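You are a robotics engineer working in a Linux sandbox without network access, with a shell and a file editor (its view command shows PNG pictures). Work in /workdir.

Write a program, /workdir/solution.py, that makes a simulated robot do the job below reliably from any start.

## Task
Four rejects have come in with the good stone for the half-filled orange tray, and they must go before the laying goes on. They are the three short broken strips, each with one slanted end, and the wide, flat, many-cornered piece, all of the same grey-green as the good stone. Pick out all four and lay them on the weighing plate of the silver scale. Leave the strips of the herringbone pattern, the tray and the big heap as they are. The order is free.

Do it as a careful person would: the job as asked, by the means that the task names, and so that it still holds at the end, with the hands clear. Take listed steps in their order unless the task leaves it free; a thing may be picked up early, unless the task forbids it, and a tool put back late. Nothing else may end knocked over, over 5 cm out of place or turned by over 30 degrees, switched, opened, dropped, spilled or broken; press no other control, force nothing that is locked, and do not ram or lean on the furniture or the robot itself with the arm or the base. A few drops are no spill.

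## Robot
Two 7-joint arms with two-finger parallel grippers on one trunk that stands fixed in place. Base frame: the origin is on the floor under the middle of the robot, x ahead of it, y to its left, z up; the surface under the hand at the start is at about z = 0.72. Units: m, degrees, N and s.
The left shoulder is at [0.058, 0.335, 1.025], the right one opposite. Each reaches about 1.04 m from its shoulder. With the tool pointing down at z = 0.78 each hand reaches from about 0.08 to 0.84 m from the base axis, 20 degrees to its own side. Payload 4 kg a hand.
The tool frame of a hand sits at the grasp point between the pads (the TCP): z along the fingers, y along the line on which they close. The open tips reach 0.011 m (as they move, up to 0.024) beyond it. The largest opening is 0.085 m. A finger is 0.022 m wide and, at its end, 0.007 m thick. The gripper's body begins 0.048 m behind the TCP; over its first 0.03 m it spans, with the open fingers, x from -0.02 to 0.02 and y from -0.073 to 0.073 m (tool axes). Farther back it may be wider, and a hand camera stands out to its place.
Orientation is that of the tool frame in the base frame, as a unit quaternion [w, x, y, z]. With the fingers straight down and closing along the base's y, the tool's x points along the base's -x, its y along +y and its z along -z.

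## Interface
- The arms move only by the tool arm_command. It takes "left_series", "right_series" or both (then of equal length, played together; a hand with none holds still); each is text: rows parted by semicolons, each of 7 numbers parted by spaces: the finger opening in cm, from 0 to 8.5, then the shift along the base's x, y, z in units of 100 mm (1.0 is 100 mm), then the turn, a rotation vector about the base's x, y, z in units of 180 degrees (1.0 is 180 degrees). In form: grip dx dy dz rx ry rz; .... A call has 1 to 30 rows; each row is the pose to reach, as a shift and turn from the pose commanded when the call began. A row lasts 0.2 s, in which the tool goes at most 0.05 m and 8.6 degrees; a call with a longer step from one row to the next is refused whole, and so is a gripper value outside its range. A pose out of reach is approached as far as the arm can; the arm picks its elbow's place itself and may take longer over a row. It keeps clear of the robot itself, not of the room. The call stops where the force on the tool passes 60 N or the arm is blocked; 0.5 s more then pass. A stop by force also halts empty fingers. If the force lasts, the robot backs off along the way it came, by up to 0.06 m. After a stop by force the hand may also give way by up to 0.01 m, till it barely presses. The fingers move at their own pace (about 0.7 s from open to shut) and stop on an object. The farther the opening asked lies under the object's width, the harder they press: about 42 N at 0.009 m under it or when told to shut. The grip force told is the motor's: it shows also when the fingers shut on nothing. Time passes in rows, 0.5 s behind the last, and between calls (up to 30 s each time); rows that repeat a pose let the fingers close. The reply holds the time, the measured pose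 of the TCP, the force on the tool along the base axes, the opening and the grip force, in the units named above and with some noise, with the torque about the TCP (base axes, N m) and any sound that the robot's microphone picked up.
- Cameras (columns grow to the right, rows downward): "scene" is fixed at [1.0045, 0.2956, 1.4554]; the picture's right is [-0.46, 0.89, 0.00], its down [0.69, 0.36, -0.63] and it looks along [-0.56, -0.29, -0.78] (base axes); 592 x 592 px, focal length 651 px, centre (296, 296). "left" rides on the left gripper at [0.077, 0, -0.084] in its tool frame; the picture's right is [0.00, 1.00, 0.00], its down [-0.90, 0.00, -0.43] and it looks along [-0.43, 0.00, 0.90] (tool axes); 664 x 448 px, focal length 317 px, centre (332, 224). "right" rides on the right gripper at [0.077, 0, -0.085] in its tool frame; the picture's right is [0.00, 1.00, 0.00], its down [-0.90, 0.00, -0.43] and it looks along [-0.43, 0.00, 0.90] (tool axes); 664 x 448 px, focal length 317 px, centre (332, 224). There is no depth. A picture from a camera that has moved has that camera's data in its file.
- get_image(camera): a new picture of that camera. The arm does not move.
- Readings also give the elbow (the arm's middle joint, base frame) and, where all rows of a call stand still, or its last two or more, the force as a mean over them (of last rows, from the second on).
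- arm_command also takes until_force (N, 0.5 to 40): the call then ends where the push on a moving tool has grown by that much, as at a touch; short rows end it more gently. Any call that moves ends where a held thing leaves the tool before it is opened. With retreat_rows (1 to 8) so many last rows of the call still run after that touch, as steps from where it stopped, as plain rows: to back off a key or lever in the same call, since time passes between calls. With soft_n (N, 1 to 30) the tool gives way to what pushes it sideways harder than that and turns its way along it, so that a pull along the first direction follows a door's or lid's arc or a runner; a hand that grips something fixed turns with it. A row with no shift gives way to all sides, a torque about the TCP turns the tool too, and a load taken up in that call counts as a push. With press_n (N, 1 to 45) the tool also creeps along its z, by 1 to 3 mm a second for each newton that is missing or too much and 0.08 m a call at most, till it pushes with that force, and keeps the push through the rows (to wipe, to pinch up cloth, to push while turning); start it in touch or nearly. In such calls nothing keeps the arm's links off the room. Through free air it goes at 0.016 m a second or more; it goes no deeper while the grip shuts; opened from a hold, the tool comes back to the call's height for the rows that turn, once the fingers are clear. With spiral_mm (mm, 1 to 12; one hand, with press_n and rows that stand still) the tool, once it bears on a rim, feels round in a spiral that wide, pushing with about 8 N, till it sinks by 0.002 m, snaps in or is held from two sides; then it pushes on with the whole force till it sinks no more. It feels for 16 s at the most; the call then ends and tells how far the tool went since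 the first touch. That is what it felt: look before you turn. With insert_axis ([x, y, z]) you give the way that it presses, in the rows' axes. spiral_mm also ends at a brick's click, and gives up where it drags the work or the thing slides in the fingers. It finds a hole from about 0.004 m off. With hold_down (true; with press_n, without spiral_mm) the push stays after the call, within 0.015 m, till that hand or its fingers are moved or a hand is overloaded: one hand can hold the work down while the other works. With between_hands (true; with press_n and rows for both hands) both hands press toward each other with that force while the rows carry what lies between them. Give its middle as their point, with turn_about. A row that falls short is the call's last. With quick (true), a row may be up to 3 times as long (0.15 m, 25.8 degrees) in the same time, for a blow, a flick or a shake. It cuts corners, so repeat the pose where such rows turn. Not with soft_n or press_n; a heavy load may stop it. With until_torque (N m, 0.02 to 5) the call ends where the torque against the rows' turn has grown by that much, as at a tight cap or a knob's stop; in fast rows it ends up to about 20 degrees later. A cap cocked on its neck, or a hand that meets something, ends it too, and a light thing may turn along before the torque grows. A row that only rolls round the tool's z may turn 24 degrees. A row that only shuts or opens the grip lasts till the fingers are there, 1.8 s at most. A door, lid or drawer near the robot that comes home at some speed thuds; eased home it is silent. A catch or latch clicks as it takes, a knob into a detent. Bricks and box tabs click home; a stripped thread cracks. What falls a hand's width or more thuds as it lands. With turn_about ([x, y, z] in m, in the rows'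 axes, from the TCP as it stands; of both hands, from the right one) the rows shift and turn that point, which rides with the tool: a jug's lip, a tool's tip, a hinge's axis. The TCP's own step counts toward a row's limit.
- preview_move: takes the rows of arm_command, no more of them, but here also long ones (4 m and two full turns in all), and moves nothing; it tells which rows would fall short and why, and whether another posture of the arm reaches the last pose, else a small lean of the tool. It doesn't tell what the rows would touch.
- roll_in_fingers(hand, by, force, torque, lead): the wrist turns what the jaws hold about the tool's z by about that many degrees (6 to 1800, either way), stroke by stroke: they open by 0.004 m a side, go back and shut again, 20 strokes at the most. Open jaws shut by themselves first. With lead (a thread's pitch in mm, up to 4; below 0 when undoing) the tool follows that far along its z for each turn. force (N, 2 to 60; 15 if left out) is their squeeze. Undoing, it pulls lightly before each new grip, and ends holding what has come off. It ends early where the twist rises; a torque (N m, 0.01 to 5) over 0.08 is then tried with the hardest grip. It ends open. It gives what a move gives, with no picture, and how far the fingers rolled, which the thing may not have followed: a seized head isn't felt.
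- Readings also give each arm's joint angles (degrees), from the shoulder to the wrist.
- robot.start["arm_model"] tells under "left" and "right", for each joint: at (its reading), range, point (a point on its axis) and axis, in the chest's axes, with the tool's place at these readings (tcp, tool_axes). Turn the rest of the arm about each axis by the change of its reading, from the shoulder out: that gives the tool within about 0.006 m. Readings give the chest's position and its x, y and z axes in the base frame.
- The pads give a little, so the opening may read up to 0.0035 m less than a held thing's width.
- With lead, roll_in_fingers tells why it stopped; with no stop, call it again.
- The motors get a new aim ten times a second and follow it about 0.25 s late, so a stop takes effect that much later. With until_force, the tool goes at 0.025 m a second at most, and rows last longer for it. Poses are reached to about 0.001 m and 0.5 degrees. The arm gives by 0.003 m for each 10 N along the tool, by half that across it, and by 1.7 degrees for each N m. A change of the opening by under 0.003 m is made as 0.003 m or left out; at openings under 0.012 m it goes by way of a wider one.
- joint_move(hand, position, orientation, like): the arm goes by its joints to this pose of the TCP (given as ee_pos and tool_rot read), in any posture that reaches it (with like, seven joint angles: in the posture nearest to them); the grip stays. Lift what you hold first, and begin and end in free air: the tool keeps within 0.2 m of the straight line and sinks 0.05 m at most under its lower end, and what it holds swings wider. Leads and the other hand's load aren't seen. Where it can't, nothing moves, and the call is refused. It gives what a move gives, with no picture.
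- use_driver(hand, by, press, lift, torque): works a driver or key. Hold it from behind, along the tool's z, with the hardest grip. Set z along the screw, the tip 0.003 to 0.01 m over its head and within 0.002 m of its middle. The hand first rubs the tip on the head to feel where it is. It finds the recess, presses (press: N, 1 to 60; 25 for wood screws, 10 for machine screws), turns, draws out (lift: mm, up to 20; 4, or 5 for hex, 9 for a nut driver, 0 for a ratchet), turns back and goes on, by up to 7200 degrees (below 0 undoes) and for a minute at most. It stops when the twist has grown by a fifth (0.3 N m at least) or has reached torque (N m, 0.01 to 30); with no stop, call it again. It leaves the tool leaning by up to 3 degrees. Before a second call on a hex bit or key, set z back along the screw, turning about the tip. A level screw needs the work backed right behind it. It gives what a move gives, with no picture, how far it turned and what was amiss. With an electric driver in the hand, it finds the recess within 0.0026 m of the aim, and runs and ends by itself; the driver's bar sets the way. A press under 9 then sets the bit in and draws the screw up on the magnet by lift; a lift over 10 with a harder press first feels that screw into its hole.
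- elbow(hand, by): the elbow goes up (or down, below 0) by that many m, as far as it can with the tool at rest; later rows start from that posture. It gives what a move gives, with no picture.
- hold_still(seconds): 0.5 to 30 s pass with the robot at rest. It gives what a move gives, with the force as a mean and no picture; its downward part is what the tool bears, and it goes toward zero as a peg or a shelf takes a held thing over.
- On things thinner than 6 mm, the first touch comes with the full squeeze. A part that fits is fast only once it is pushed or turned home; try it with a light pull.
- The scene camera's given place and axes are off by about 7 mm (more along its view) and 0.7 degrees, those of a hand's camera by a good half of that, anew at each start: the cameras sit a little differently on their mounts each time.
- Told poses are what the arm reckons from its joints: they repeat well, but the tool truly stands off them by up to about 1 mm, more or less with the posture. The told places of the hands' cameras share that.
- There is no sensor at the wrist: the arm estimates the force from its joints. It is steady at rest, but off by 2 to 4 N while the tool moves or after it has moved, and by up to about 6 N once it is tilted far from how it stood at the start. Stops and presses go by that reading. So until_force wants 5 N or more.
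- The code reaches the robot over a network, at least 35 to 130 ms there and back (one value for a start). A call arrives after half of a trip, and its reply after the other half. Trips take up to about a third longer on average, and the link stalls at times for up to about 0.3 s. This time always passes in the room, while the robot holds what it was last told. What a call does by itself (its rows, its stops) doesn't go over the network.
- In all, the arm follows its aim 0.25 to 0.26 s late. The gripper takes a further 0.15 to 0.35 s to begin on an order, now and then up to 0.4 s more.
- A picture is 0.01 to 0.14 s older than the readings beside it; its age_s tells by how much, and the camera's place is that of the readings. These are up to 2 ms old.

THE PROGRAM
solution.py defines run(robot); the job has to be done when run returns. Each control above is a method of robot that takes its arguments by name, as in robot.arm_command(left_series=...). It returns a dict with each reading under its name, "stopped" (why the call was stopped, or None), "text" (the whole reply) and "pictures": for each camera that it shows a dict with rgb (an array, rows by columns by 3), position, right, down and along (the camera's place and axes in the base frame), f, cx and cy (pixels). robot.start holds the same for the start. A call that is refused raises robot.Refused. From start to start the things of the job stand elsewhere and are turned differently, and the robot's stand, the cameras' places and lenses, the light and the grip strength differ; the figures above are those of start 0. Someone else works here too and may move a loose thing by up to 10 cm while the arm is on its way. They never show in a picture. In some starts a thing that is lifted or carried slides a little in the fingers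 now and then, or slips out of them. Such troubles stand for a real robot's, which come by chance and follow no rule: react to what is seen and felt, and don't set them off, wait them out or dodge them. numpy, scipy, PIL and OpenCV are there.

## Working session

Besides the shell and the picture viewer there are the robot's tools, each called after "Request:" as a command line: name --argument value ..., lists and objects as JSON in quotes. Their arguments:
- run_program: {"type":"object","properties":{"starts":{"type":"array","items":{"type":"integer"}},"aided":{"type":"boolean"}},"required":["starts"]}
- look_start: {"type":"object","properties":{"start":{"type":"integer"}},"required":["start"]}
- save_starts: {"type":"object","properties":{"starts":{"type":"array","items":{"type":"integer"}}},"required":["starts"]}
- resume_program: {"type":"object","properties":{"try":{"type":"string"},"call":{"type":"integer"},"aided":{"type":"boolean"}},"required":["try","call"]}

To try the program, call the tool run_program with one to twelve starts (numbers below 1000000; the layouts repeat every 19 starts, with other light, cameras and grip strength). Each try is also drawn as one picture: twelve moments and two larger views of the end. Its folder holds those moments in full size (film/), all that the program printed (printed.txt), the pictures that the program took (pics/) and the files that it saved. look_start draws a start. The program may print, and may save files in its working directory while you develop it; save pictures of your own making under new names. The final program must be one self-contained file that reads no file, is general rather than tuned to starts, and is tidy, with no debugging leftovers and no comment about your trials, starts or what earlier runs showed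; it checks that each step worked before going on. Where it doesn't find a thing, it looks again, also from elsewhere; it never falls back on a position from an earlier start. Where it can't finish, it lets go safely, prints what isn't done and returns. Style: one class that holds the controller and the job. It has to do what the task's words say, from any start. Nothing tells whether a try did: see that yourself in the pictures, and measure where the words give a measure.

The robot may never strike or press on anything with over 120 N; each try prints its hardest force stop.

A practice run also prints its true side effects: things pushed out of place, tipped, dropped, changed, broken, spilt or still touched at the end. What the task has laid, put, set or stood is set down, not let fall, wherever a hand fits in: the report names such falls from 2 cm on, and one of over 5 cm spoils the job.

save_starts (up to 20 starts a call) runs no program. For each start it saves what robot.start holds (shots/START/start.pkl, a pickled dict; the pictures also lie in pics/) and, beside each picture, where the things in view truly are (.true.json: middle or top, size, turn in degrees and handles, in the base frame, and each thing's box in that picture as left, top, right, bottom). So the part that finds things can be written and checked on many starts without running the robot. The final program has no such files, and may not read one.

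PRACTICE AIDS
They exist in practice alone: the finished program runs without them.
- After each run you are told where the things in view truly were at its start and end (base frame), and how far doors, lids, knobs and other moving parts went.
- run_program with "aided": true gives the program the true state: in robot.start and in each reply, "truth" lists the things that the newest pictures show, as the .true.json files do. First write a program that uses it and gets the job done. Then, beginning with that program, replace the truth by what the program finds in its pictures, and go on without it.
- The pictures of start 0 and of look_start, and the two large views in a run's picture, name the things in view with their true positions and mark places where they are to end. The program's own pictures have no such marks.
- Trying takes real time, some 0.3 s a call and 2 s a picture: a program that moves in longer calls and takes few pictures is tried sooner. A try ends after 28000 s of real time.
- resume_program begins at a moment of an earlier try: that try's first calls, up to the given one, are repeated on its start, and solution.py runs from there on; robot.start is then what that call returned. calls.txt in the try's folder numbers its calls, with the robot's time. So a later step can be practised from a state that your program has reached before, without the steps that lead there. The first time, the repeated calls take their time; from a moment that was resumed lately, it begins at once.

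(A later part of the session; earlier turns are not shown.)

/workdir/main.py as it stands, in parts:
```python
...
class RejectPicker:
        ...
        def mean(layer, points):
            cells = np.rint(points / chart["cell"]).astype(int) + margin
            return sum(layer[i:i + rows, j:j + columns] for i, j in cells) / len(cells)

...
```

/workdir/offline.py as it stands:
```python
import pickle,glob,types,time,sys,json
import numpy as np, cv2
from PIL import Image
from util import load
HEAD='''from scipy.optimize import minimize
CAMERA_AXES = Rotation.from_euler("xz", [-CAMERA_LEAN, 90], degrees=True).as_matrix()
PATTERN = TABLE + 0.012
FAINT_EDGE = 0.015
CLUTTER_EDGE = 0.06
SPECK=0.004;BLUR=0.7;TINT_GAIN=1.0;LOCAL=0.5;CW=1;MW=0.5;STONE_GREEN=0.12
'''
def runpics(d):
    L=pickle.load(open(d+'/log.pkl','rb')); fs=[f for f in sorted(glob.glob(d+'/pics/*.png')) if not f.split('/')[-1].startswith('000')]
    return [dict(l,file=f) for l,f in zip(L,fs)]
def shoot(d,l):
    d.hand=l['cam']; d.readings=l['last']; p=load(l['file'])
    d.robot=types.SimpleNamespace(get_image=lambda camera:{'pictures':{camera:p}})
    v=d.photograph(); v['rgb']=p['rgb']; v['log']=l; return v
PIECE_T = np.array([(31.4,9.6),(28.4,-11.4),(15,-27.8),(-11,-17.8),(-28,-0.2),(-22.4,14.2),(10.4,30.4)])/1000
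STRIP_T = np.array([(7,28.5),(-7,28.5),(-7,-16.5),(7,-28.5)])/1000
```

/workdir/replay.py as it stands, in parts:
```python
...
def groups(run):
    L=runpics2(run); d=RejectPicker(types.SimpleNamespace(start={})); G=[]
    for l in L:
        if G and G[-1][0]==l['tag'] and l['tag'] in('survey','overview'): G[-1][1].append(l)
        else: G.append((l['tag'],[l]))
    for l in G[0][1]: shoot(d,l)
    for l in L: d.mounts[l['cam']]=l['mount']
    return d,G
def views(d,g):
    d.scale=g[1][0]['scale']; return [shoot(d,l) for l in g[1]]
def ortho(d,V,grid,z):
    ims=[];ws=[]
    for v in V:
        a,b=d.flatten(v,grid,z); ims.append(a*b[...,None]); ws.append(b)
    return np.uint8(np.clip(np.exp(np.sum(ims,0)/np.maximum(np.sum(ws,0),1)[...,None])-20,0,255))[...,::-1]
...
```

View /workdir/view/a.png

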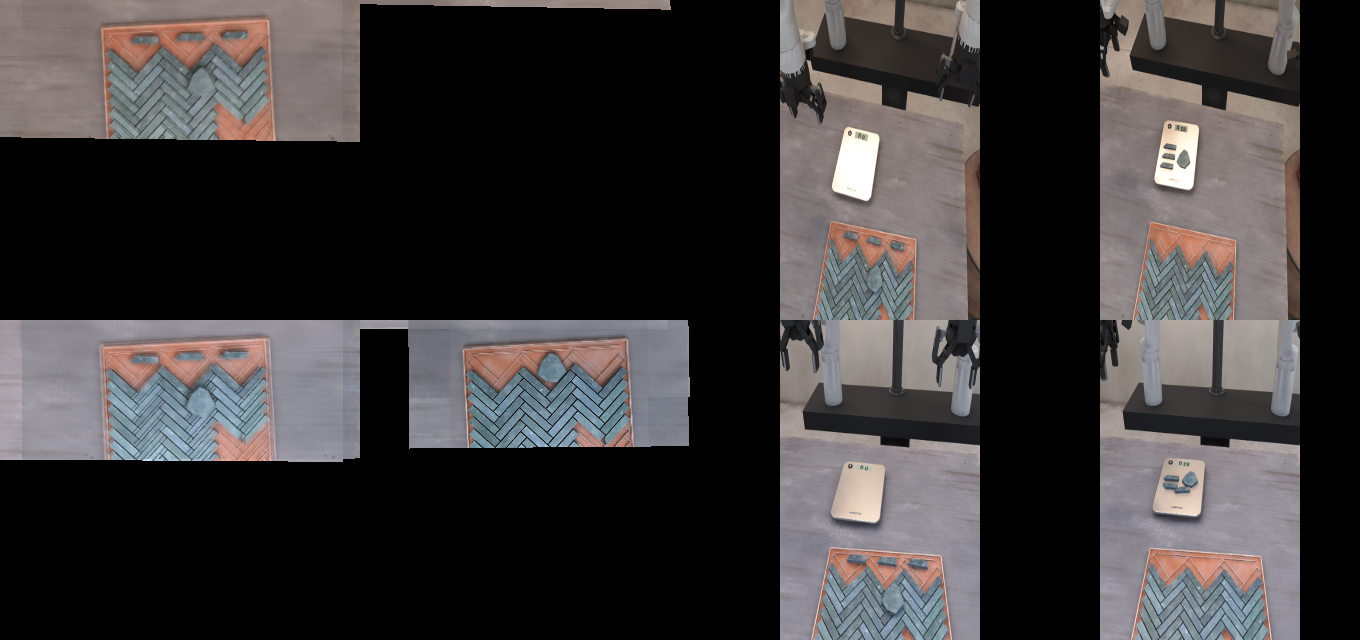

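```bash
cd /workdir && cat > t12.py <<'EOF'
from replay import *
for run in sys.argv[1:]:
    d,G=groups('runs/'+run); S=[g for g in G if g[0]=='survey']; ref=None; out=[]
    for g in S:
        V=views(d,g); r=[]
        for k,box in enumerate(([[0.76,-0.15],[0.85,-0.05]],[[0.76,0.07],[0.85,0.17]])):
            grid=d.grid(np.array(box),0.0005); im=ortho(d,V,grid,0.732)[...,1].astype(np.float32)
            if ref is None or len(ref)<2: ref=(ref or [])+[im]
            if (im==0).mean()>0.3: r.append('-'); continue
            m=cv2.matchTemplate(ref[k],im[14:-14,14:-14],cv2.TM_CCOEFF_NORMED); i=np.unravel_index(m.argmax(),m.shape)
            r.append('(%.1f,%.1f)%.1f'%((14-i[0])/2,(14-i[1])/2,m.max()))
        out.append('%d:%s'%(g[1][0]['last']['clock'],' '.join(r)))
    print(run,' | '.join(out))
EOF
python t12.py 032_start132 032_start135 032_start130 027_start111 028_start124; grep -v "look_down\|rest" runs/032_start135/moves.txt | awk '($1>326 && $1<347) || ($1>425 && $1<446)' | cut -c1-150 | sed 's/<transfer//;s/<attempt//' | grep -v "move<"
```

```text
032_start132 32:(0.0,0.0)1.0 (0.0,0.0)1.0 | 200:(0.0,0.0)1.0 (0.0,0.0)1.0 | 295:(0.5,-0.5)1.0 (0.5,0.0)1.0 | 420:(2.5,-1.0)0.9 (2.5,-0.5)1.0
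032_start135 32:(0.0,0.0)1.0 (0.0,0.0)1.0 | 216:(1.5,-0.5)1.0 (1.5,-0.5)1.0 | 349:(1.5,-0.5)1.0 (1.5,-0.5)1.0 | 459:(1.5,-0.5)1.0 (1.5,-0.5)1.0
032_start130 31:(0.0,0.0)1.0 (0.0,0.0)1.0 | 206:(0.0,0.0)1.0 (0.0,0.0)1.0 | 402:- -
027_start111 32:(0.0,0.0)1.0 (0.0,0.0)1.0 | 223:(0.0,0.0)1.0 (0.0,0.0)1.0 | 294:(0.0,0.0)1.0 (0.0,0.0)1.0
028_start124 31:(0.0,0.0)1.0 (0.0,0.0)1.0 | 201:(0.0,0.0)1.0 (0.0,0.0)1.0 | 398:(0.0,0.0)0.2 (-0.5,0.5)0.3 | 439:(0.5,0.0)0.2 (0.5,0.5)0.4 | 473:(0.5,-0.5)0.2 (0.5,0.5)0.4
333.3 l feel_down<feel_top<pick [0.7728 0.0198 0.7526] miss [-0.3 -0.2 12.9] datt [0.  0.2 0.2] F [-0.2, 0.4, 0.2] gap 0.0 21.0 stopped in row 15 (lef
334.5 l rise<feel_top<pick [0.7725 0.0196 0.7775] miss [ 0.6 -0.6 -0.1] datt [-0.   0.1  0.1] F [-0.2, -0.2, -2.6] gap 0.0 21.8 
341.8 l feel_down<pick [0.7703 0.0222 0.7578] miss [-0.  -0.2  0.2] datt [-0.3  0.1  0.5] F [0.4, -0.2, 0.8] gap 0.0647 0.1 
342.8 l pick [0.7703 0.022 0.758] miss [-0.2 -0.2  1.2] datt [ 0.2  0.1 -0.2] F [0.0, 0.1, 1.0] gap 0.04 0.2 
344.5 l rise<clear_rejects [0.7701 0.0218 0.7992] miss [ 0.1  0.7 -1.2] datt [-0.  -0.1  0. ] F [-0.6, 1.5, -1.0] gap 0.04 0.0 
432.6 r feel_down<feel_top<pick [0.7645 0.0184 0.7531] miss [-0.  -0.5 11.4] datt [-0.1  0.1  0.2] F [-2.7, -0.3, 1.0] gap 0.0 15.9 stopped in row 17 
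433.7 r rise<feel_top<pick [0.7645 0.0179 0.7765] miss [ 0.   0.2 -0.2] datt [-0.   0.1  0.1] F [-1.7, -0.2, -1.1] gap 0.0 15.7 
440.6 r feel_down<pick [0.7642 0.0175 0.7557] miss [-0.  -0.1 -0.2] datt [ 0.4 -0.  -0.1] F [-0.5, -0.9, 0.0] gap 0.0736 0.0 
442.0 r pick [0.7642 0.0174 0.7555] miss [-0.2  0.2  1. ] datt [-0.1 -0.2  0.2] F [0.0, -1.6, 3.9] gap 0.0468 0.3 
443.8 r rise<clear_rejects [0.764 0.0176 0.7965] miss [-0.2 -0.4 -1. ] datt [ 0.   0.1 -0.1] F [-0.3, 0.1, -1.1] gap 0.0468 0.1 
```

```bash
cd /workdir && grep "close\|grasp\|top\|shut\|DROP\|down" runs/032_start135/notes.txt | awk '$1<216' | cut -c1-120; grep -v "look_down\|rest" runs/032_start135/moves.txt | awk '($1<216)' | cut -c1-150 | sed 's/<transfer//;s/<attempt//' | grep  " pick \|carry"; python t12.py 032_start131 032_start133 032_start134 028_start120 028_start122 028_start125 027_start105 | cut -c1-150
```

```text
 75.5 close 0.9675 [-0.0001 -0.0021] 0
 75.5 grasp strip {cost=0.2706 hand=right attitude=[-90 4 0] direction=0 point=[0.7379 -0.071] width=0.014}
 83.5 top 0.7329 0.732
 90.8 down [-0.0005 0.0006 0.0005]
 91.8 shut [-0.0003 0.0004 0.0006] 0.0143
 96.1 DROP 0.1531 [0.7043 -0.08 0.788]
114.1 close 0.95 [-0.0011 -0.0006] -1
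114.1 grasp strip {cost=0.405 hand=left attitude=[89 10 0] direction=-1 point=[0.7319 0.0205] width=0.014}
122.3 top 0.7318 0.732
129.8 down [-0.0006 -0.0005 -0.0006]
131.4 shut [-0.0006 -0.0001 -0.0008] 0.0143
136.8 DROP 0.586 [0.6041 -0.0729 0.7888]
148.8 close 0.9256 [0.0004 -0.0016] 1
148.8 grasp strip {cost=0.045 hand=left attitude=[91 0 0] direction=1 point=[0.7294 0.1105] width=0.014}
156.8 top 0.7337 0.732
164.1 down [0.0002 0.0005 0.0003]
165.5 shut [0.0002 0.0005 0.0005] 0.0143
172.5 DROP 0.7952 [0.5622 -0.0843 0.787]
184.4 close 0.9461 [0.0013 0.0003] 1
184.4 grasp piece {cost=0.9916 hand=left attitude=[136 20 0] direction=46 point=[0.8219 0.0431] width=0.0488}
193.0 top 0.7398 0.74
200.4 down [0.0005 0.0002 -0.0004]
201.8 shut [-0.0001 -0.0002 0.0005] 0.0504
207.8 DROP 0.1669 [0.7722 0.0251 0.7863]
 91.8 r pick [0.7374 -0.0698 0.7533] miss [ 0.2 -0.2  0.1] datt [-0.4  0.1 -0.1] F [-1.0, 1.6, 0.2] gap 0.0143 26.7 
 93.5 r move<carry<_dropping [0.7379 -0.0704 0.7859] miss [-0.2 -0.4  0.4] datt [ 0.1  0.1 -0.2] F [-0.7, 0.9, -0.6] gap 0.0143 26.5 
131.4 l pick [0.7313 0.0185 0.752] miss [ 0.   0.4 -0.2] datt [ 0.2 -0.3  0.1] F [0.6, 0.2, 1.3] gap 0.0143 26.7 
133.2 l move<carry<_dropping [0.7319 0.019 0.7867] miss [ 0.1 -0.3  0.4] datt [0.2 0.2 0.1] F [-0.1, 0.4, -0.9] gap 0.0143 26.5 
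165.5 l pick [0.7296 0.111 0.7532] miss [0.  0.  0.2] datt [0.3 0.2 0.1] F [0.9, 0.4, 1.9] gap 0.0143 26.6 
167.1 l move<carry<_dropping [0.7294 0.1105 0.7852] miss [-0.4  0.  -0.1] datt [-0.2 -0.4  0.1] F [-0.2, 0.7, -1.1] gap 0.0143 26.4 
201.8 l pick [0.8232 0.0425 0.758] miss [-0.6 -0.4  0.9] datt [-0.1  0.2 -0.4] F [-0.4, 1.3, 0.5] gap 0.0504 26.3 
203.4 l move<carry<_dropping [0.8227 0.0423 0.7847] miss [ 0.4  0.1 -1.1] datt [-0.1 -0.1  0.1] F [-0.9, 0.7, -0.1] gap 0.0504 27.1 
032_start131 32:(0.0,0.0)1.0 (0.0,0.0)1.0 | 211:(0.0,0.0)1.0 (-0.5,0.0)1.0 | 323:(0.0,0.0)0.7 (0.0,0.0)0.8
032_start133 30:(0.0,0.0)1.0 (0.0,0.0)1.0 | 201:(-0.5,-1.0)0.9 (0.0,-0.5)0.8 | 314:(0.0,-0.5)0.3 (0.0,0.0)0.4 | 392:- - | 416:(1.0,0.5)0.9 (0.0,0.0)0.
032_start134 31:(0.0,0.0)1.0 (0.0,0.0)1.0 | 192:(0.0,-0.5)0.9 (0.0,0.0)0.8
028_start120 32:(0.0,0.0)1.0 (0.0,0.0)1.0 | 206:(0.0,-0.5)1.0 (0.0,0.0)0.8 | 339:(0.5,0.5)0.9 (0.0,0.0)0.7 | 410:(1.0,0.5)0.9 (0.0,0.0)0.8
028_start122 32:(0.0,0.0)1.0 (0.0,0.0)1.0 | 209:(-0.5,0.0)1.0 (0.0,0.0)1.0 | 370:- -
028_start125 31:(0.0,0.0)1.0 (0.0,0.0)1.0 | 200:(0.0,0.0)1.0 (0.0,0.0)1.0 | 331:(0.5,0.0)0.3 (0.0,0.5)0.3 | 362:(0.0,0.5)0.3 (0.0,1.5)0.3 | 393:(0.0,0
027_start105 32:(0.0,0.0)1.0 (0.0,0.0)1.0 | 214:(0.0,0.0)1.0 (0.0,0.0)1.0
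```

```bash
cd /workdir && cat fin.sh && wc -l main.py && sed -n 1,450p main.py
```

```text
grep -v '^ *self\.note(' main.py > solution.py && python -c "import ast;ast.parse(open('solution.py').read())" && ! grep -n "note\|open(" solution.py; wc -l solution.py
868 main.py
"""Picks the four stone rejects out of the orange tray and lays them on the plate of the scale.

The hand cameras find the stones by their outlines, laid out on level planes; the fingertips feel
for every height. Lengths are in metres and angles in degrees, in the base frame. An attitude of
the tool is (yaw, lean along the pads, lean across them), counted from straight down.
"""
import cv2
import numpy as np
from scipy.optimize import minimize
from scipy.spatial.transform import Rotation

# The robot.
SIDE = {"left": 1, "right": -1}
SHOULDER = np.array([0.058, 0.335, 1.025])
WRIST_BACK = 0.3095
WRIST_REACH = 0.728
YAW_RANGE = (25, 285)
REST_PLACE = np.array([0.45, 0.35, 0.98])
REST_JOINTS = [-30, 19, -36, 100, 12, 64, 80]
UP = np.array([0.0, 0.0, 1.0])
DOWN = Rotation.from_quat([0, 1, 0, 0])
CAMERA_PLACE = np.array([0.077, 0, -0.0845])
CAMERA_LEAN = 25.5
CAMERA_AXES = Rotation.from_euler("xz", [-CAMERA_LEAN, 90], degrees=True).as_matrix()
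WIDE_OPEN = 0.085
PAD_HALF = 0.011
FINGER = 0.007
TOUCH_FORCE = 6

# The things. The scale's own x runs from its display to its far end.
WORKSPACE = np.array([[0.34, -0.5], [0.93, 0.5]])
TABLE = 0.72
PATTERN = TABLE + 0.012
PLATE = TABLE + 0.018
THICKNESS = 0.008
TOP_LEVELS = TABLE + np.array([0.008, 0.012, 0.016, 0.02, 0.026, 0.032])
SQUARE = np.array([[1, 1], [-1, 1], [-1, -1], [1, -1]])
PIECE = np.array([[28.4, 7.4], [24.7, -13.3], [9.6, -28.8], [-13.9, -19.2], [-30.2, -1.8], [-24.5, 12.8], [7.6, 28.4]]) / 1000
STRIP = np.array([[15, 7], [-28, 7], [-28, -7], [28, -7]]) / 1000
STRIP_ON_EDGE = [SQUARE * [0.0215, 0.004], SQUARE * [0.028, 0.004]]
SHAPES = {"piece": [PIECE, PIECE * [1, -1]], "strip": [STRIP, STRIP * [1, -1], *STRIP_ON_EDGE]}
WANTED = {"piece": 1, "strip": 3}
SCALE = SQUARE * [0.11, 0.085]
PAN = SQUARE * [0.07, 0.073] + [0.018, 0]
TARE_BUTTON = np.array([-0.086, -0.055])
SLOTS = {"piece": [(0.018, 0.034)], "strip": [(-0.014, -0.035), (0.018, -0.035), (0.05, -0.035)]}

# Seeing and handling. Tints are log(green / red), counted from the table's.
STONE_TINT = 0.12
STONE_DARKNESS = 0.2
ORANGE_TINT = -0.12
FAINT_EDGE = 0.015
STRONG_EDGE = 0.06
MATCH_NEEDED = 0.2
SURE_MATCH = 0.33
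SCALE_MATCH = 0.5
BITE = 0.005
FEELER_LIFT = 0.012
CARRY_LEVEL = PLATE + 0.02
WIDEST_PINCH = 0.07
SQUEEZE = 0.009
POOR_PINCH = 6
FINGER_ROOM = 0.028
SCALE_SHIFT_LIMIT = 0.036
ATTEMPTS = 20
ATTEMPTS_AT_ONE_PLACE = 5


class RejectPicker:
    def __init__(self, robot):
        self.robot = robot
        self.readings = robot.start
        self.hand = "left"
        self.opening = dict.fromkeys(SIDE, WIDE_OPEN)
        self.mounts = {}
        self.table_tint = {}
        self.scale = None
        self.scale_shift = 0.0
        self.tray = None
        self.on_scale = []
        self.trail = []
        self.setbacks = []
        self.failed_grasps = []

    # Plane geometry

    @staticmethod
    def turned(points, angle):
        cos, sin = np.cos(np.radians(angle)), np.sin(np.radians(angle))
        return np.asarray(points) @ np.array([[cos, sin], [-sin, cos]])

    @staticmethod
    def centroid(outline):
        moments = cv2.moments(np.float32(outline * 1000))
        return np.array([moments["m10"], moments["m01"]]) / moments["m00"] / 1000

    @staticmethod
    def box_round(points, margin):
        points = np.reshape(points, (-1, 2))
        return np.array([points.min(0) - margin, points.max(0) + margin])

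    @staticmethod
    def grid(box, cell):
        return np.stack(np.meshgrid(*(np.arange(low, high, cell) for low, high in box.T), indexing="ij"), -1)

    @staticmethod
    def depth_in(outline, points):
        """How far points lie inside a convex outline; negative outside."""
        sides = np.roll(outline, -1, 0) - outline
        normals = sides[:, ::-1] * [-1, 1] / np.linalg.norm(sides, axis=1, keepdims=True)
        normals *= np.sign((outline.mean(0) - outline[0]) @ normals[0])
        return (np.asarray(points) @ normals.T - (outline * normals).sum(1)).min(-1)

    @staticmethod
    def sides(outline, spacing):
        """For each side of an outline, evenly spaced points along it."""
        for start, end in zip(outline, np.roll(outline, -1, 0)):
            count = max(1, round(np.linalg.norm(end - start) / spacing))
            yield start + np.outer(np.arange(count) + 0.5, end - start) / count

    def face(self, outline, spacing, inset=0.0):
        """Points spread over the inside of a convex outline."""
        points = self.grid(self.box_round(outline, 0), spacing).reshape(-1, 2)
        return points[self.depth_in(outline, points) > inset]

    def from_scale(self, points):
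        centre, angle = self.scale
        return centre + self.turned(points, angle)

    def wall_beside(self, stone):
        """The direction from a stone to the scale's nearest wall, and the gap between them."""
        ways = self.turned([[1, 0], [0, 1], [-1, 0], [0, -1]], self.scale[1])
        gaps = (self.from_scale(SCALE) @ ways.T).min(0) - (stone["outline"] @ ways.T).max(0)
        return ways[gaps.argmax()], gaps.max()

    # The hands' geometry

    @staticmethod
    def rotation(attitude):
        return Rotation.from_euler("ZXY", np.asarray(attitude, float)[..., [0, 2, 1]], degrees=True) * DOWN

    @staticmethod
    def tip_length(opening):
        """How far the fingertips stand beyond the TCP; they advance on an arc as they close."""
        return np.sqrt(0.057 ** 2 - (opening / 2 - 0.005) ** 2) - 0.0329 + 0.01 * opening

    @staticmethod
    def clearance(width):
        """How much wider than a stone the fingers open to come down round it."""
        return 0.009 + 0.15 * width

    def tip_corner(self, attitude, opening, outward):
        """From the TCP to the lowest corner of the fingertips, taken so far outward of the pads."""
        _, along, across = np.sign(attitude).T
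        local = [-PAD_HALF * along, -(opening / 2 + outward) * across, np.full_like(along, self.tip_length(opening))]
        return self.rotation(attitude).apply(np.transpose(local))

    def bite_point(self, attitude, width):
        """From the TCP to midway between the patches where the pads meet a flat stone."""
        along = -0.008 * np.clip(attitude[..., 1] / 15, -1, 1)
        local = [along, np.zeros_like(along), np.full_like(along, self.tip_length(width) - BITE / 2)]
        return self.rotation(attitude).apply(np.transpose(local))

    def within_reach(self, hand, position, attitude):
        wrist = position - self.rotation(attitude).apply([0, 0, WRIST_BACK])
        yaw = SIDE[hand] * attitude[..., 0]
        return ((np.linalg.norm(wrist - SHOULDER * [1, SIDE[hand], 1], axis=-1) < WRIST_REACH)
                & (yaw >= YAW_RANGE[0]) & (yaw <= YAW_RANGE[1]))

    # Moving the working hand

    @property
    def position(self):
        return np.array(self.readings[self.hand + "_ee_pos"])

    @property
    def orientation(self):
        return Rotation.from_quat(np.roll(self.readings[self.hand + "_tool_rot"], -1))

    @property
    def attitude(self):
        yaw, across, along = (self.orientation * DOWN.inv()).as_euler("ZXY", degrees=True)
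        side = SIDE[self.hand]
        return np.array([side * ((side * yaw + 25) % 360 - 25), along, across])

    @property
    def gap(self):
        return self.readings[self.hand + "_finger_gap"]

    @property
    def holding(self):
        return self.readings[self.hand + "_gripper_force"] > 5 and self.gap > 0.004

    def play(self, position, attitude, step, **guard):
        """Go straight from the measured pose to another; returns why the move was stopped, if it was."""
        while True:
            shift, start = position - self.position, self.attitude
            count = int(max(np.linalg.norm(shift) / step, np.abs(attitude - start).sum() / 7.5)) + 1
            shares = np.minimum(np.arange(1, count + 2) / count, 1)[:30, None]
            turns = self.rotation(start + shares * (attitude - start)) * self.orientation.inv()
            rows = np.column_stack([np.full(len(shares), 100 * self.opening[self.hand]),
                                    10 * shares * shift, turns.as_rotvec() / np.pi])
            series = "; ".join(" ".join(f"{value:.5f}" for value in row) for row in rows)
            self.readings = self.robot.arm_command(**{self.hand + "_series": series}, **guard)
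            if self.readings["stopped"] or count <= 30:
                return self.readings["stopped"]
            if np.linalg.norm(position - self.position) > np.linalg.norm(shift) - step:
                return "the arm makes no headway"

    def move(self, position, attitude, opening=None, step=0.04, tolerance=0.004):
        """Move through free air and check that the tool got there."""
        if opening is not None:
            self.opening[self.hand] = min(opening, WIDE_OPEN)
        for _ in range(3):
            stop = self.play(position, attitude, step)
            if stop:
                raise RuntimeError(stop)
            miss = np.linalg.norm(self.position - position)
            if miss < tolerance:
                break
        if miss > max(tolerance, 0.002) or np.abs(self.attitude - attitude).max() > 2.5:
            raise RuntimeError("the arm does not get to its pose")

    def rise(self, height):
        """Go straight up, and on up if the move is cut short."""
        place, attitude = self.position + height * UP, self.attitude
        if self.play(place, attitude, 0.01):
            self.play(place, attitude, 0.01)

    def feel_down(self, position, attitude):
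        """Lower the tool gently towards a pose; tells whether it met something on the way."""
        stop = self.play(position, attitude, 0.001, until_force=TOUCH_FORCE)
        if stop and "force" not in stop:
            raise RuntimeError(stop)
        return bool(stop)

    def rest(self):
        """Take the hand out of the way, in a posture from which its wrist can turn through all yaws."""
        side = SIDE[self.hand]
        place, attitude = REST_PLACE * [1, side, 1], np.array([90.0 * side, 0, 0])
        if self.position[2] < 0.9:
            self.rise(0.9 - self.position[2])
        try:
            quaternion = np.roll(self.rotation(attitude).as_quat(), 1).tolist()
            self.readings = self.robot.joint_move(
                hand=self.hand, position=place.tolist(), orientation=quaternion, like=REST_JOINTS)
        except self.robot.Refused:
            self.play(place, attitude, 0.04)

    def use(self, hand):
        if hand != self.hand:
            self.rest()
            self.hand = hand

    # Pictures

    def look_down(self, x, y, z):
        """A picture straight down from this place, or from the nearest one behind it that is in reach."""
        attitude = np.array([180.0 * SIDE[self.hand], CAMERA_LEAN, 0])
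        position = np.array([max(x, WORKSPACE[0, 0]), y, z]) - self.rotation(attitude).apply(CAMERA_PLACE)
        while position[0] > WORKSPACE[0, 0] and not self.within_reach(self.hand, position, attitude):
            position[0] -= 0.01
        self.opening[self.hand] = WIDE_OPEN
        stop = self.play(position, attitude, 0.04)
        if stop:
            raise RuntimeError(stop)
        return self.photograph()

    def photograph(self):
        """The working hand's picture in log colours, with the tool's pose and the part that the fingers leave clear."""
        picture = self.robot.get_image(camera=self.hand)["pictures"][self.hand]
        view = dict(hand=self.hand, position=self.position, orientation=self.orientation.as_matrix(),
                    f=picture["f"], middle=np.array([picture["cx"], picture["cy"]]) - 0.5,
                    colour=np.log(np.asarray(picture["rgb"], np.float32)[..., :3] + 20))
        if self.hand not in self.mounts:
            self.mounts[self.hand] = self.mount_from_pads(view), CAMERA_AXES
            self.table_tint[self.hand] = np.median(view["colour"][..., 1] - view["colour"][..., 0])
        inner, tip = self.gap / 2, self.tip_length(self.gap)
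        pad = [(x, y, z) for x in (-0.013, 0.013) for y in (inner - 0.002, inner + 0.011) for z in (tip - 0.04, tip + 0.002)]
        links = [(x, y, z) for x in (-0.022, 0.022) for y, z in
                 ((inner + 0.002, tip - 0.04), (inner + 0.032, tip - 0.05), (0.085, -0.07), (0.01, -0.075))]
        view["clear"] = np.ones(view["colour"].shape[:2], np.uint8)
        view["clear"][-25:] = 0
        for part in (pad, pad[::2] + links):
            for side in (1, -1):
                corners = self.pixels(view, np.multiply(part, [1, side, 1]), *self.mounts[self.hand])
                cv2.fillConvexPoly(view["clear"], cv2.convexHull(np.int32(corners)), 0)
        return view

    @staticmethod
    def pixels(view, points, place, axes):
        """Where points of the tool frame show, for a camera mounted at this place with these axes."""
        local = (points - place) @ axes
        return view["middle"] + view["f"] * local[..., :2] / np.maximum(local[..., 2:], 0.001)

    def mount_from_pads(self, view):
        """The camera's true place on the hand: the one that puts the open pads' edges where the picture has them."""
        pads = (self.gap / 2, -self.gap / 2)
        tip = self.tip_length(self.gap)
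        edges = np.array([np.linspace([-PAD_HALF, y, tip - 0.033], [-PAD_HALF, y, tip - 0.007], 14) for y in pads]
                         + [np.linspace([-0.005, y, tip], [0.005, y, tip], 14) for y in pads])
        spots = self.pixels(view, edges, CAMERA_PLACE, CAMERA_AXES)
        normals = (spots[:, -1:] - spots[:, :1])[..., ::-1] * [1, -1]
        normals *= np.sign((view["middle"][0] - spots[:, :1, :1]) * normals[..., :1])
        normals /= np.linalg.norm(normals, axis=-1, keepdims=True)
        place = CAMERA_PLACE
        for step, count, blur in ((0.0015, 12, 2.5), (0.0005, 5, 1.2), (0.0001, 7, 1.0)):
            grey = cv2.GaussianBlur(view["colour"].mean(2), (0, 0), blur)
            places = place + step * (np.indices([2 * count + 1] * 3).reshape(3, -1).T - count)
            spots = self.pixels(view, edges, places[:, None, None], CAMERA_AXES)
            beside, on_pad = (cv2.remap(grey, np.float32(spots + way * blur * normals).reshape(len(places), -1, 2),
                                        None, cv2.INTER_LINEAR) for way in (1, -1))
            place = places[(beside - on_pad).mean(1).argmax()]
        return place

    def level_camera(self, views):
        """Correct the camera's tilt, about the fingertips, so that overlapping views of the pattern agree."""
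        grid = self.grid(self.tray, 0.0015)
        place, axes = self.mounts[self.hand]

        def mismatch(tilt, blur):
            twist = Rotation.from_rotvec(tilt, degrees=True).as_matrix()
            self.mounts[self.hand] = twist @ place, twist @ axes
            details, seen = [], []
            for view in views:
                colour, clear = self.flatten(view, grid, PATTERN)
                details.append(cv2.GaussianBlur(colour[..., 1], (0, 0), blur) - cv2.GaussianBlur(colour[..., 1], (0, 0), 3 * blur))
                seen.append(cv2.erode(clear, np.ones((9, 9))))
            details = np.multiply(details, seen)
            energy = (details ** 2).sum(0)
            agreement = (details.sum(0) ** 2 - energy).sum() / (energy * (np.sum(seen, 0) - 1.0)).sum()
            return 0.002 * tilt @ tilt - agreement

        tilt = np.zeros(3)
        for blur in (1.6, 0.8):
            options = dict(initial_simplex=tilt + 0.5 * np.eye(4, 3), xatol=0.03, fatol=1)
            tilt = minimize(mismatch, tilt, (blur,), "Nelder-Mead", options=options).x
        mismatch(tilt, 1)

    def flatten(self, view, grid, level):
        """A picture laid out on a level plane, and where neither the fingers nor the scale hide that plane."""
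        points = np.dstack([grid, np.full(grid.shape[:2], level)]) - view["position"]
        spots = np.float32(self.pixels(view, points @ view["orientation"], *self.mounts[view["hand"]]))
        clear = cv2.remap(view["clear"], spots, None, cv2.INTER_NEAREST)
        if self.scale is not None and level < PLATE:
            eye = view["position"] + view["orientation"] @ self.mounts[view["hand"]][0]
            shadow = eye[:2] + (self.from_scale(SCALE) - eye[:2]) * (eye[2] - level) / (eye[2] - PLATE)
            cells = (shadow - grid[0, 0]) / (grid[1, 1] - grid[0, 0])
            cv2.fillConvexPoly(clear, np.int32(np.rint(cells[:, ::-1])), 0)
        return cv2.remap(view["colour"], spots, None, cv2.INTER_LINEAR, borderMode=cv2.BORDER_REPLICATE), clear

    @staticmethod
    def opened(image, size, cell):
        """The image without its bright parts that are narrower than size."""
        disc = cv2.getStructuringElement(cv2.MORPH_ELLIPSE, [2 * round(size / cell / 2) + 1] * 2)
        return cv2.morphologyEx(image, cv2.MORPH_OPEN, disc)

    def chart(self, views, box, cell, level):
        """Maps of a level plane, averaged over the views, so that only what lies at that level stays sharp.

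        Edges are complex numbers whose angle is twice their direction; clutter is their strength alone.
        """
        grid = self.grid(box, cell)
        edge = np.zeros(grid.shape[:2], np.complex64)
        clutter, grey, tint, seen = np.zeros((4, *edge.shape), np.float32)
        blur = max(1, 0.001 / cell)
        for view in views:
            colour, clear = self.flatten(view, grid, level)
            clear = cv2.erode(clear, np.ones((5, 5)))
            if not clear.any():
                continue
            own_tint = colour[..., 1] - colour[..., 0] - self.table_tint[view["hand"]]
            layers = np.dstack([cv2.GaussianBlur(self.opened(colour.mean(2), 0.004, cell), (0, 0), 0.7 * blur),
                                cv2.GaussianBlur(np.maximum(own_tint, -0.15), (0, 0), blur)])
            slope = (cv2.Sobel(layers, -1, 0, 1) + 1j * cv2.Sobel(layers, -1, 1, 0)) * np.float32(blur / 8)
            power = (np.abs(slope) ** 2).sum(2)
            local_power = (power + cv2.GaussianBlur(power, (0, 0), 1.5 * blur)) / 2
            edge -= clear * (slope ** 2).sum(2) / (local_power + FAINT_EDGE ** 2)
            clutter += clear * power / (power + STRONG_EDGE ** 2)
            grey += clear * layers[..., 0]
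            tint += clear * own_tint
            seen += clear
        count = np.maximum(seen, 1)
        return dict(grid=grid, cell=cell, level=level, seen=seen, edge=edge / count, clutter=clutter / count,
                    grey=grey / count, tint=cv2.GaussianBlur(tint / count, (0, 0), blur))

    # Finding things

    def match(self, chart, outlines, flaws=None):
        """For every cell, how well the best of the outlines fits with its origin there, and which one it is.

        An outline fits when each of its sides runs along an edge and no flaws lie within it.
        Where the flaws have a say too, a hidden side counts as half found.
        """
        margin = int(np.abs(np.vstack(outlines)).max() / chart["cell"]) + 1
        rows, columns = np.subtract(chart["edge"].shape, 2 * margin)
        real, imaginary = chart["edge"].real.copy(), chart["edge"].imag.copy()
        doubt = np.float32(0 if flaws is None else 0.5) * (chart["seen"] == 0)

        def mean(layer, points):
            cells = np.rint(points / chart["cell"]).astype(int) + margin
            return sum(layer[i:i + rows, j:j + columns] for i, j in cells) / len(cells)

        best, choice = np.full((rows, columns), -1.0), np.zeros((rows, columns), int)
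        for number, outline in enumerate(outlines):
            scores = []
            for points in self.sides(outline, max(0.002, 3 * chart["cell"])):
                if len(points) > 2:
                    doubled = np.float32(2 * np.arctan2(*(points[-1] - points[0])[::-1]))
                    scores.append(mean(real * np.cos(doubled) + imaginary * np.sin(doubled) + doubt, points))
            score = 0.6 * np.min(scores, 0) + 0.4 * np.mean(scores, 0)
            if flaws is not None:
                inner = self.face(outline, 0.001, 0.003)
                score -= mean(flaws, inner[::len(inner) // 24])
            choice[score > best] = number
            best = np.maximum(best, score)
        return np.pad(best, margin, constant_values=-1), np.pad(choice, margin)

    def best_match(self, chart, shape, angles, flaws=None):
        """The score, place and angle at which a shape fits best."""
        score, choice = self.match(chart, [self.turned(shape, angle) for angle in angles], flaws)
        cell = np.unravel_index(score.argmax(), score.shape)
        return score[cell], chart["grid"][cell], angles[choice[cell]]

    def stone_flaws(self, chart):
        """What speaks against a stone's face: edges on it and a wrong colour. In the scale's glare it is merely dark."""
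        likeness = chart["tint"] / STONE_TINT
        if chart["level"] > PLATE + 0.005:
            darkness = cv2.morphologyEx(chart["grey"], cv2.MORPH_BLACKHAT, np.ones([round(0.06 / chart["cell"])] * 2))
            likeness = np.maximum(likeness, darkness / STONE_DARKNESS * (self.depth_in(self.from_scale(SCALE), chart["grid"]) > 0))
        return np.where(chart["seen"] > 0, chart["clutter"] + 1 - np.clip(likeness, 0, 1), np.float32(0.55))

    def laid_pattern(self, chart):
        """Where there is stone over a wider area than a strip's."""
        stone = cv2.morphologyEx(np.uint8(chart["tint"] > 0.7 * STONE_TINT), cv2.MORPH_CLOSE, np.ones((5, 5)))
        return self.opened(stone, 0.026, chart["cell"]) > 0

    def find_tray(self, views):
        """The box round the orange area that holds the most stone, or None."""
        chart = self.chart(views, WORKSPACE, 0.002, PATTERN)
        stone, orange = self.laid_pattern(chart), chart["tint"] < ORANGE_TINT
        count, labels = cv2.connectedComponents(cv2.dilate(np.uint8(stone | orange), np.ones((7, 7))))
        stone_area, orange_area = (np.bincount(labels[mask], minlength=count) * 0.002 ** 2 for mask in (stone, orange))
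        filled = np.where(orange_area > 0.002, stone_area, 0)
        return self.box_round(chart["grid"][labels == filled.argmax()], 0) if filled.max() > 0.005 else None

    def find_scale(self, views, box):
        """The scale's centre and angle, from its four edges and its tare button, or None."""
        chart = self.chart(views, self.box_round(box, 0.14), 0.002, PLATE)
        score, centre, angle = self.best_match(chart, SCALE, np.arange(0, 180, 1.5))
```

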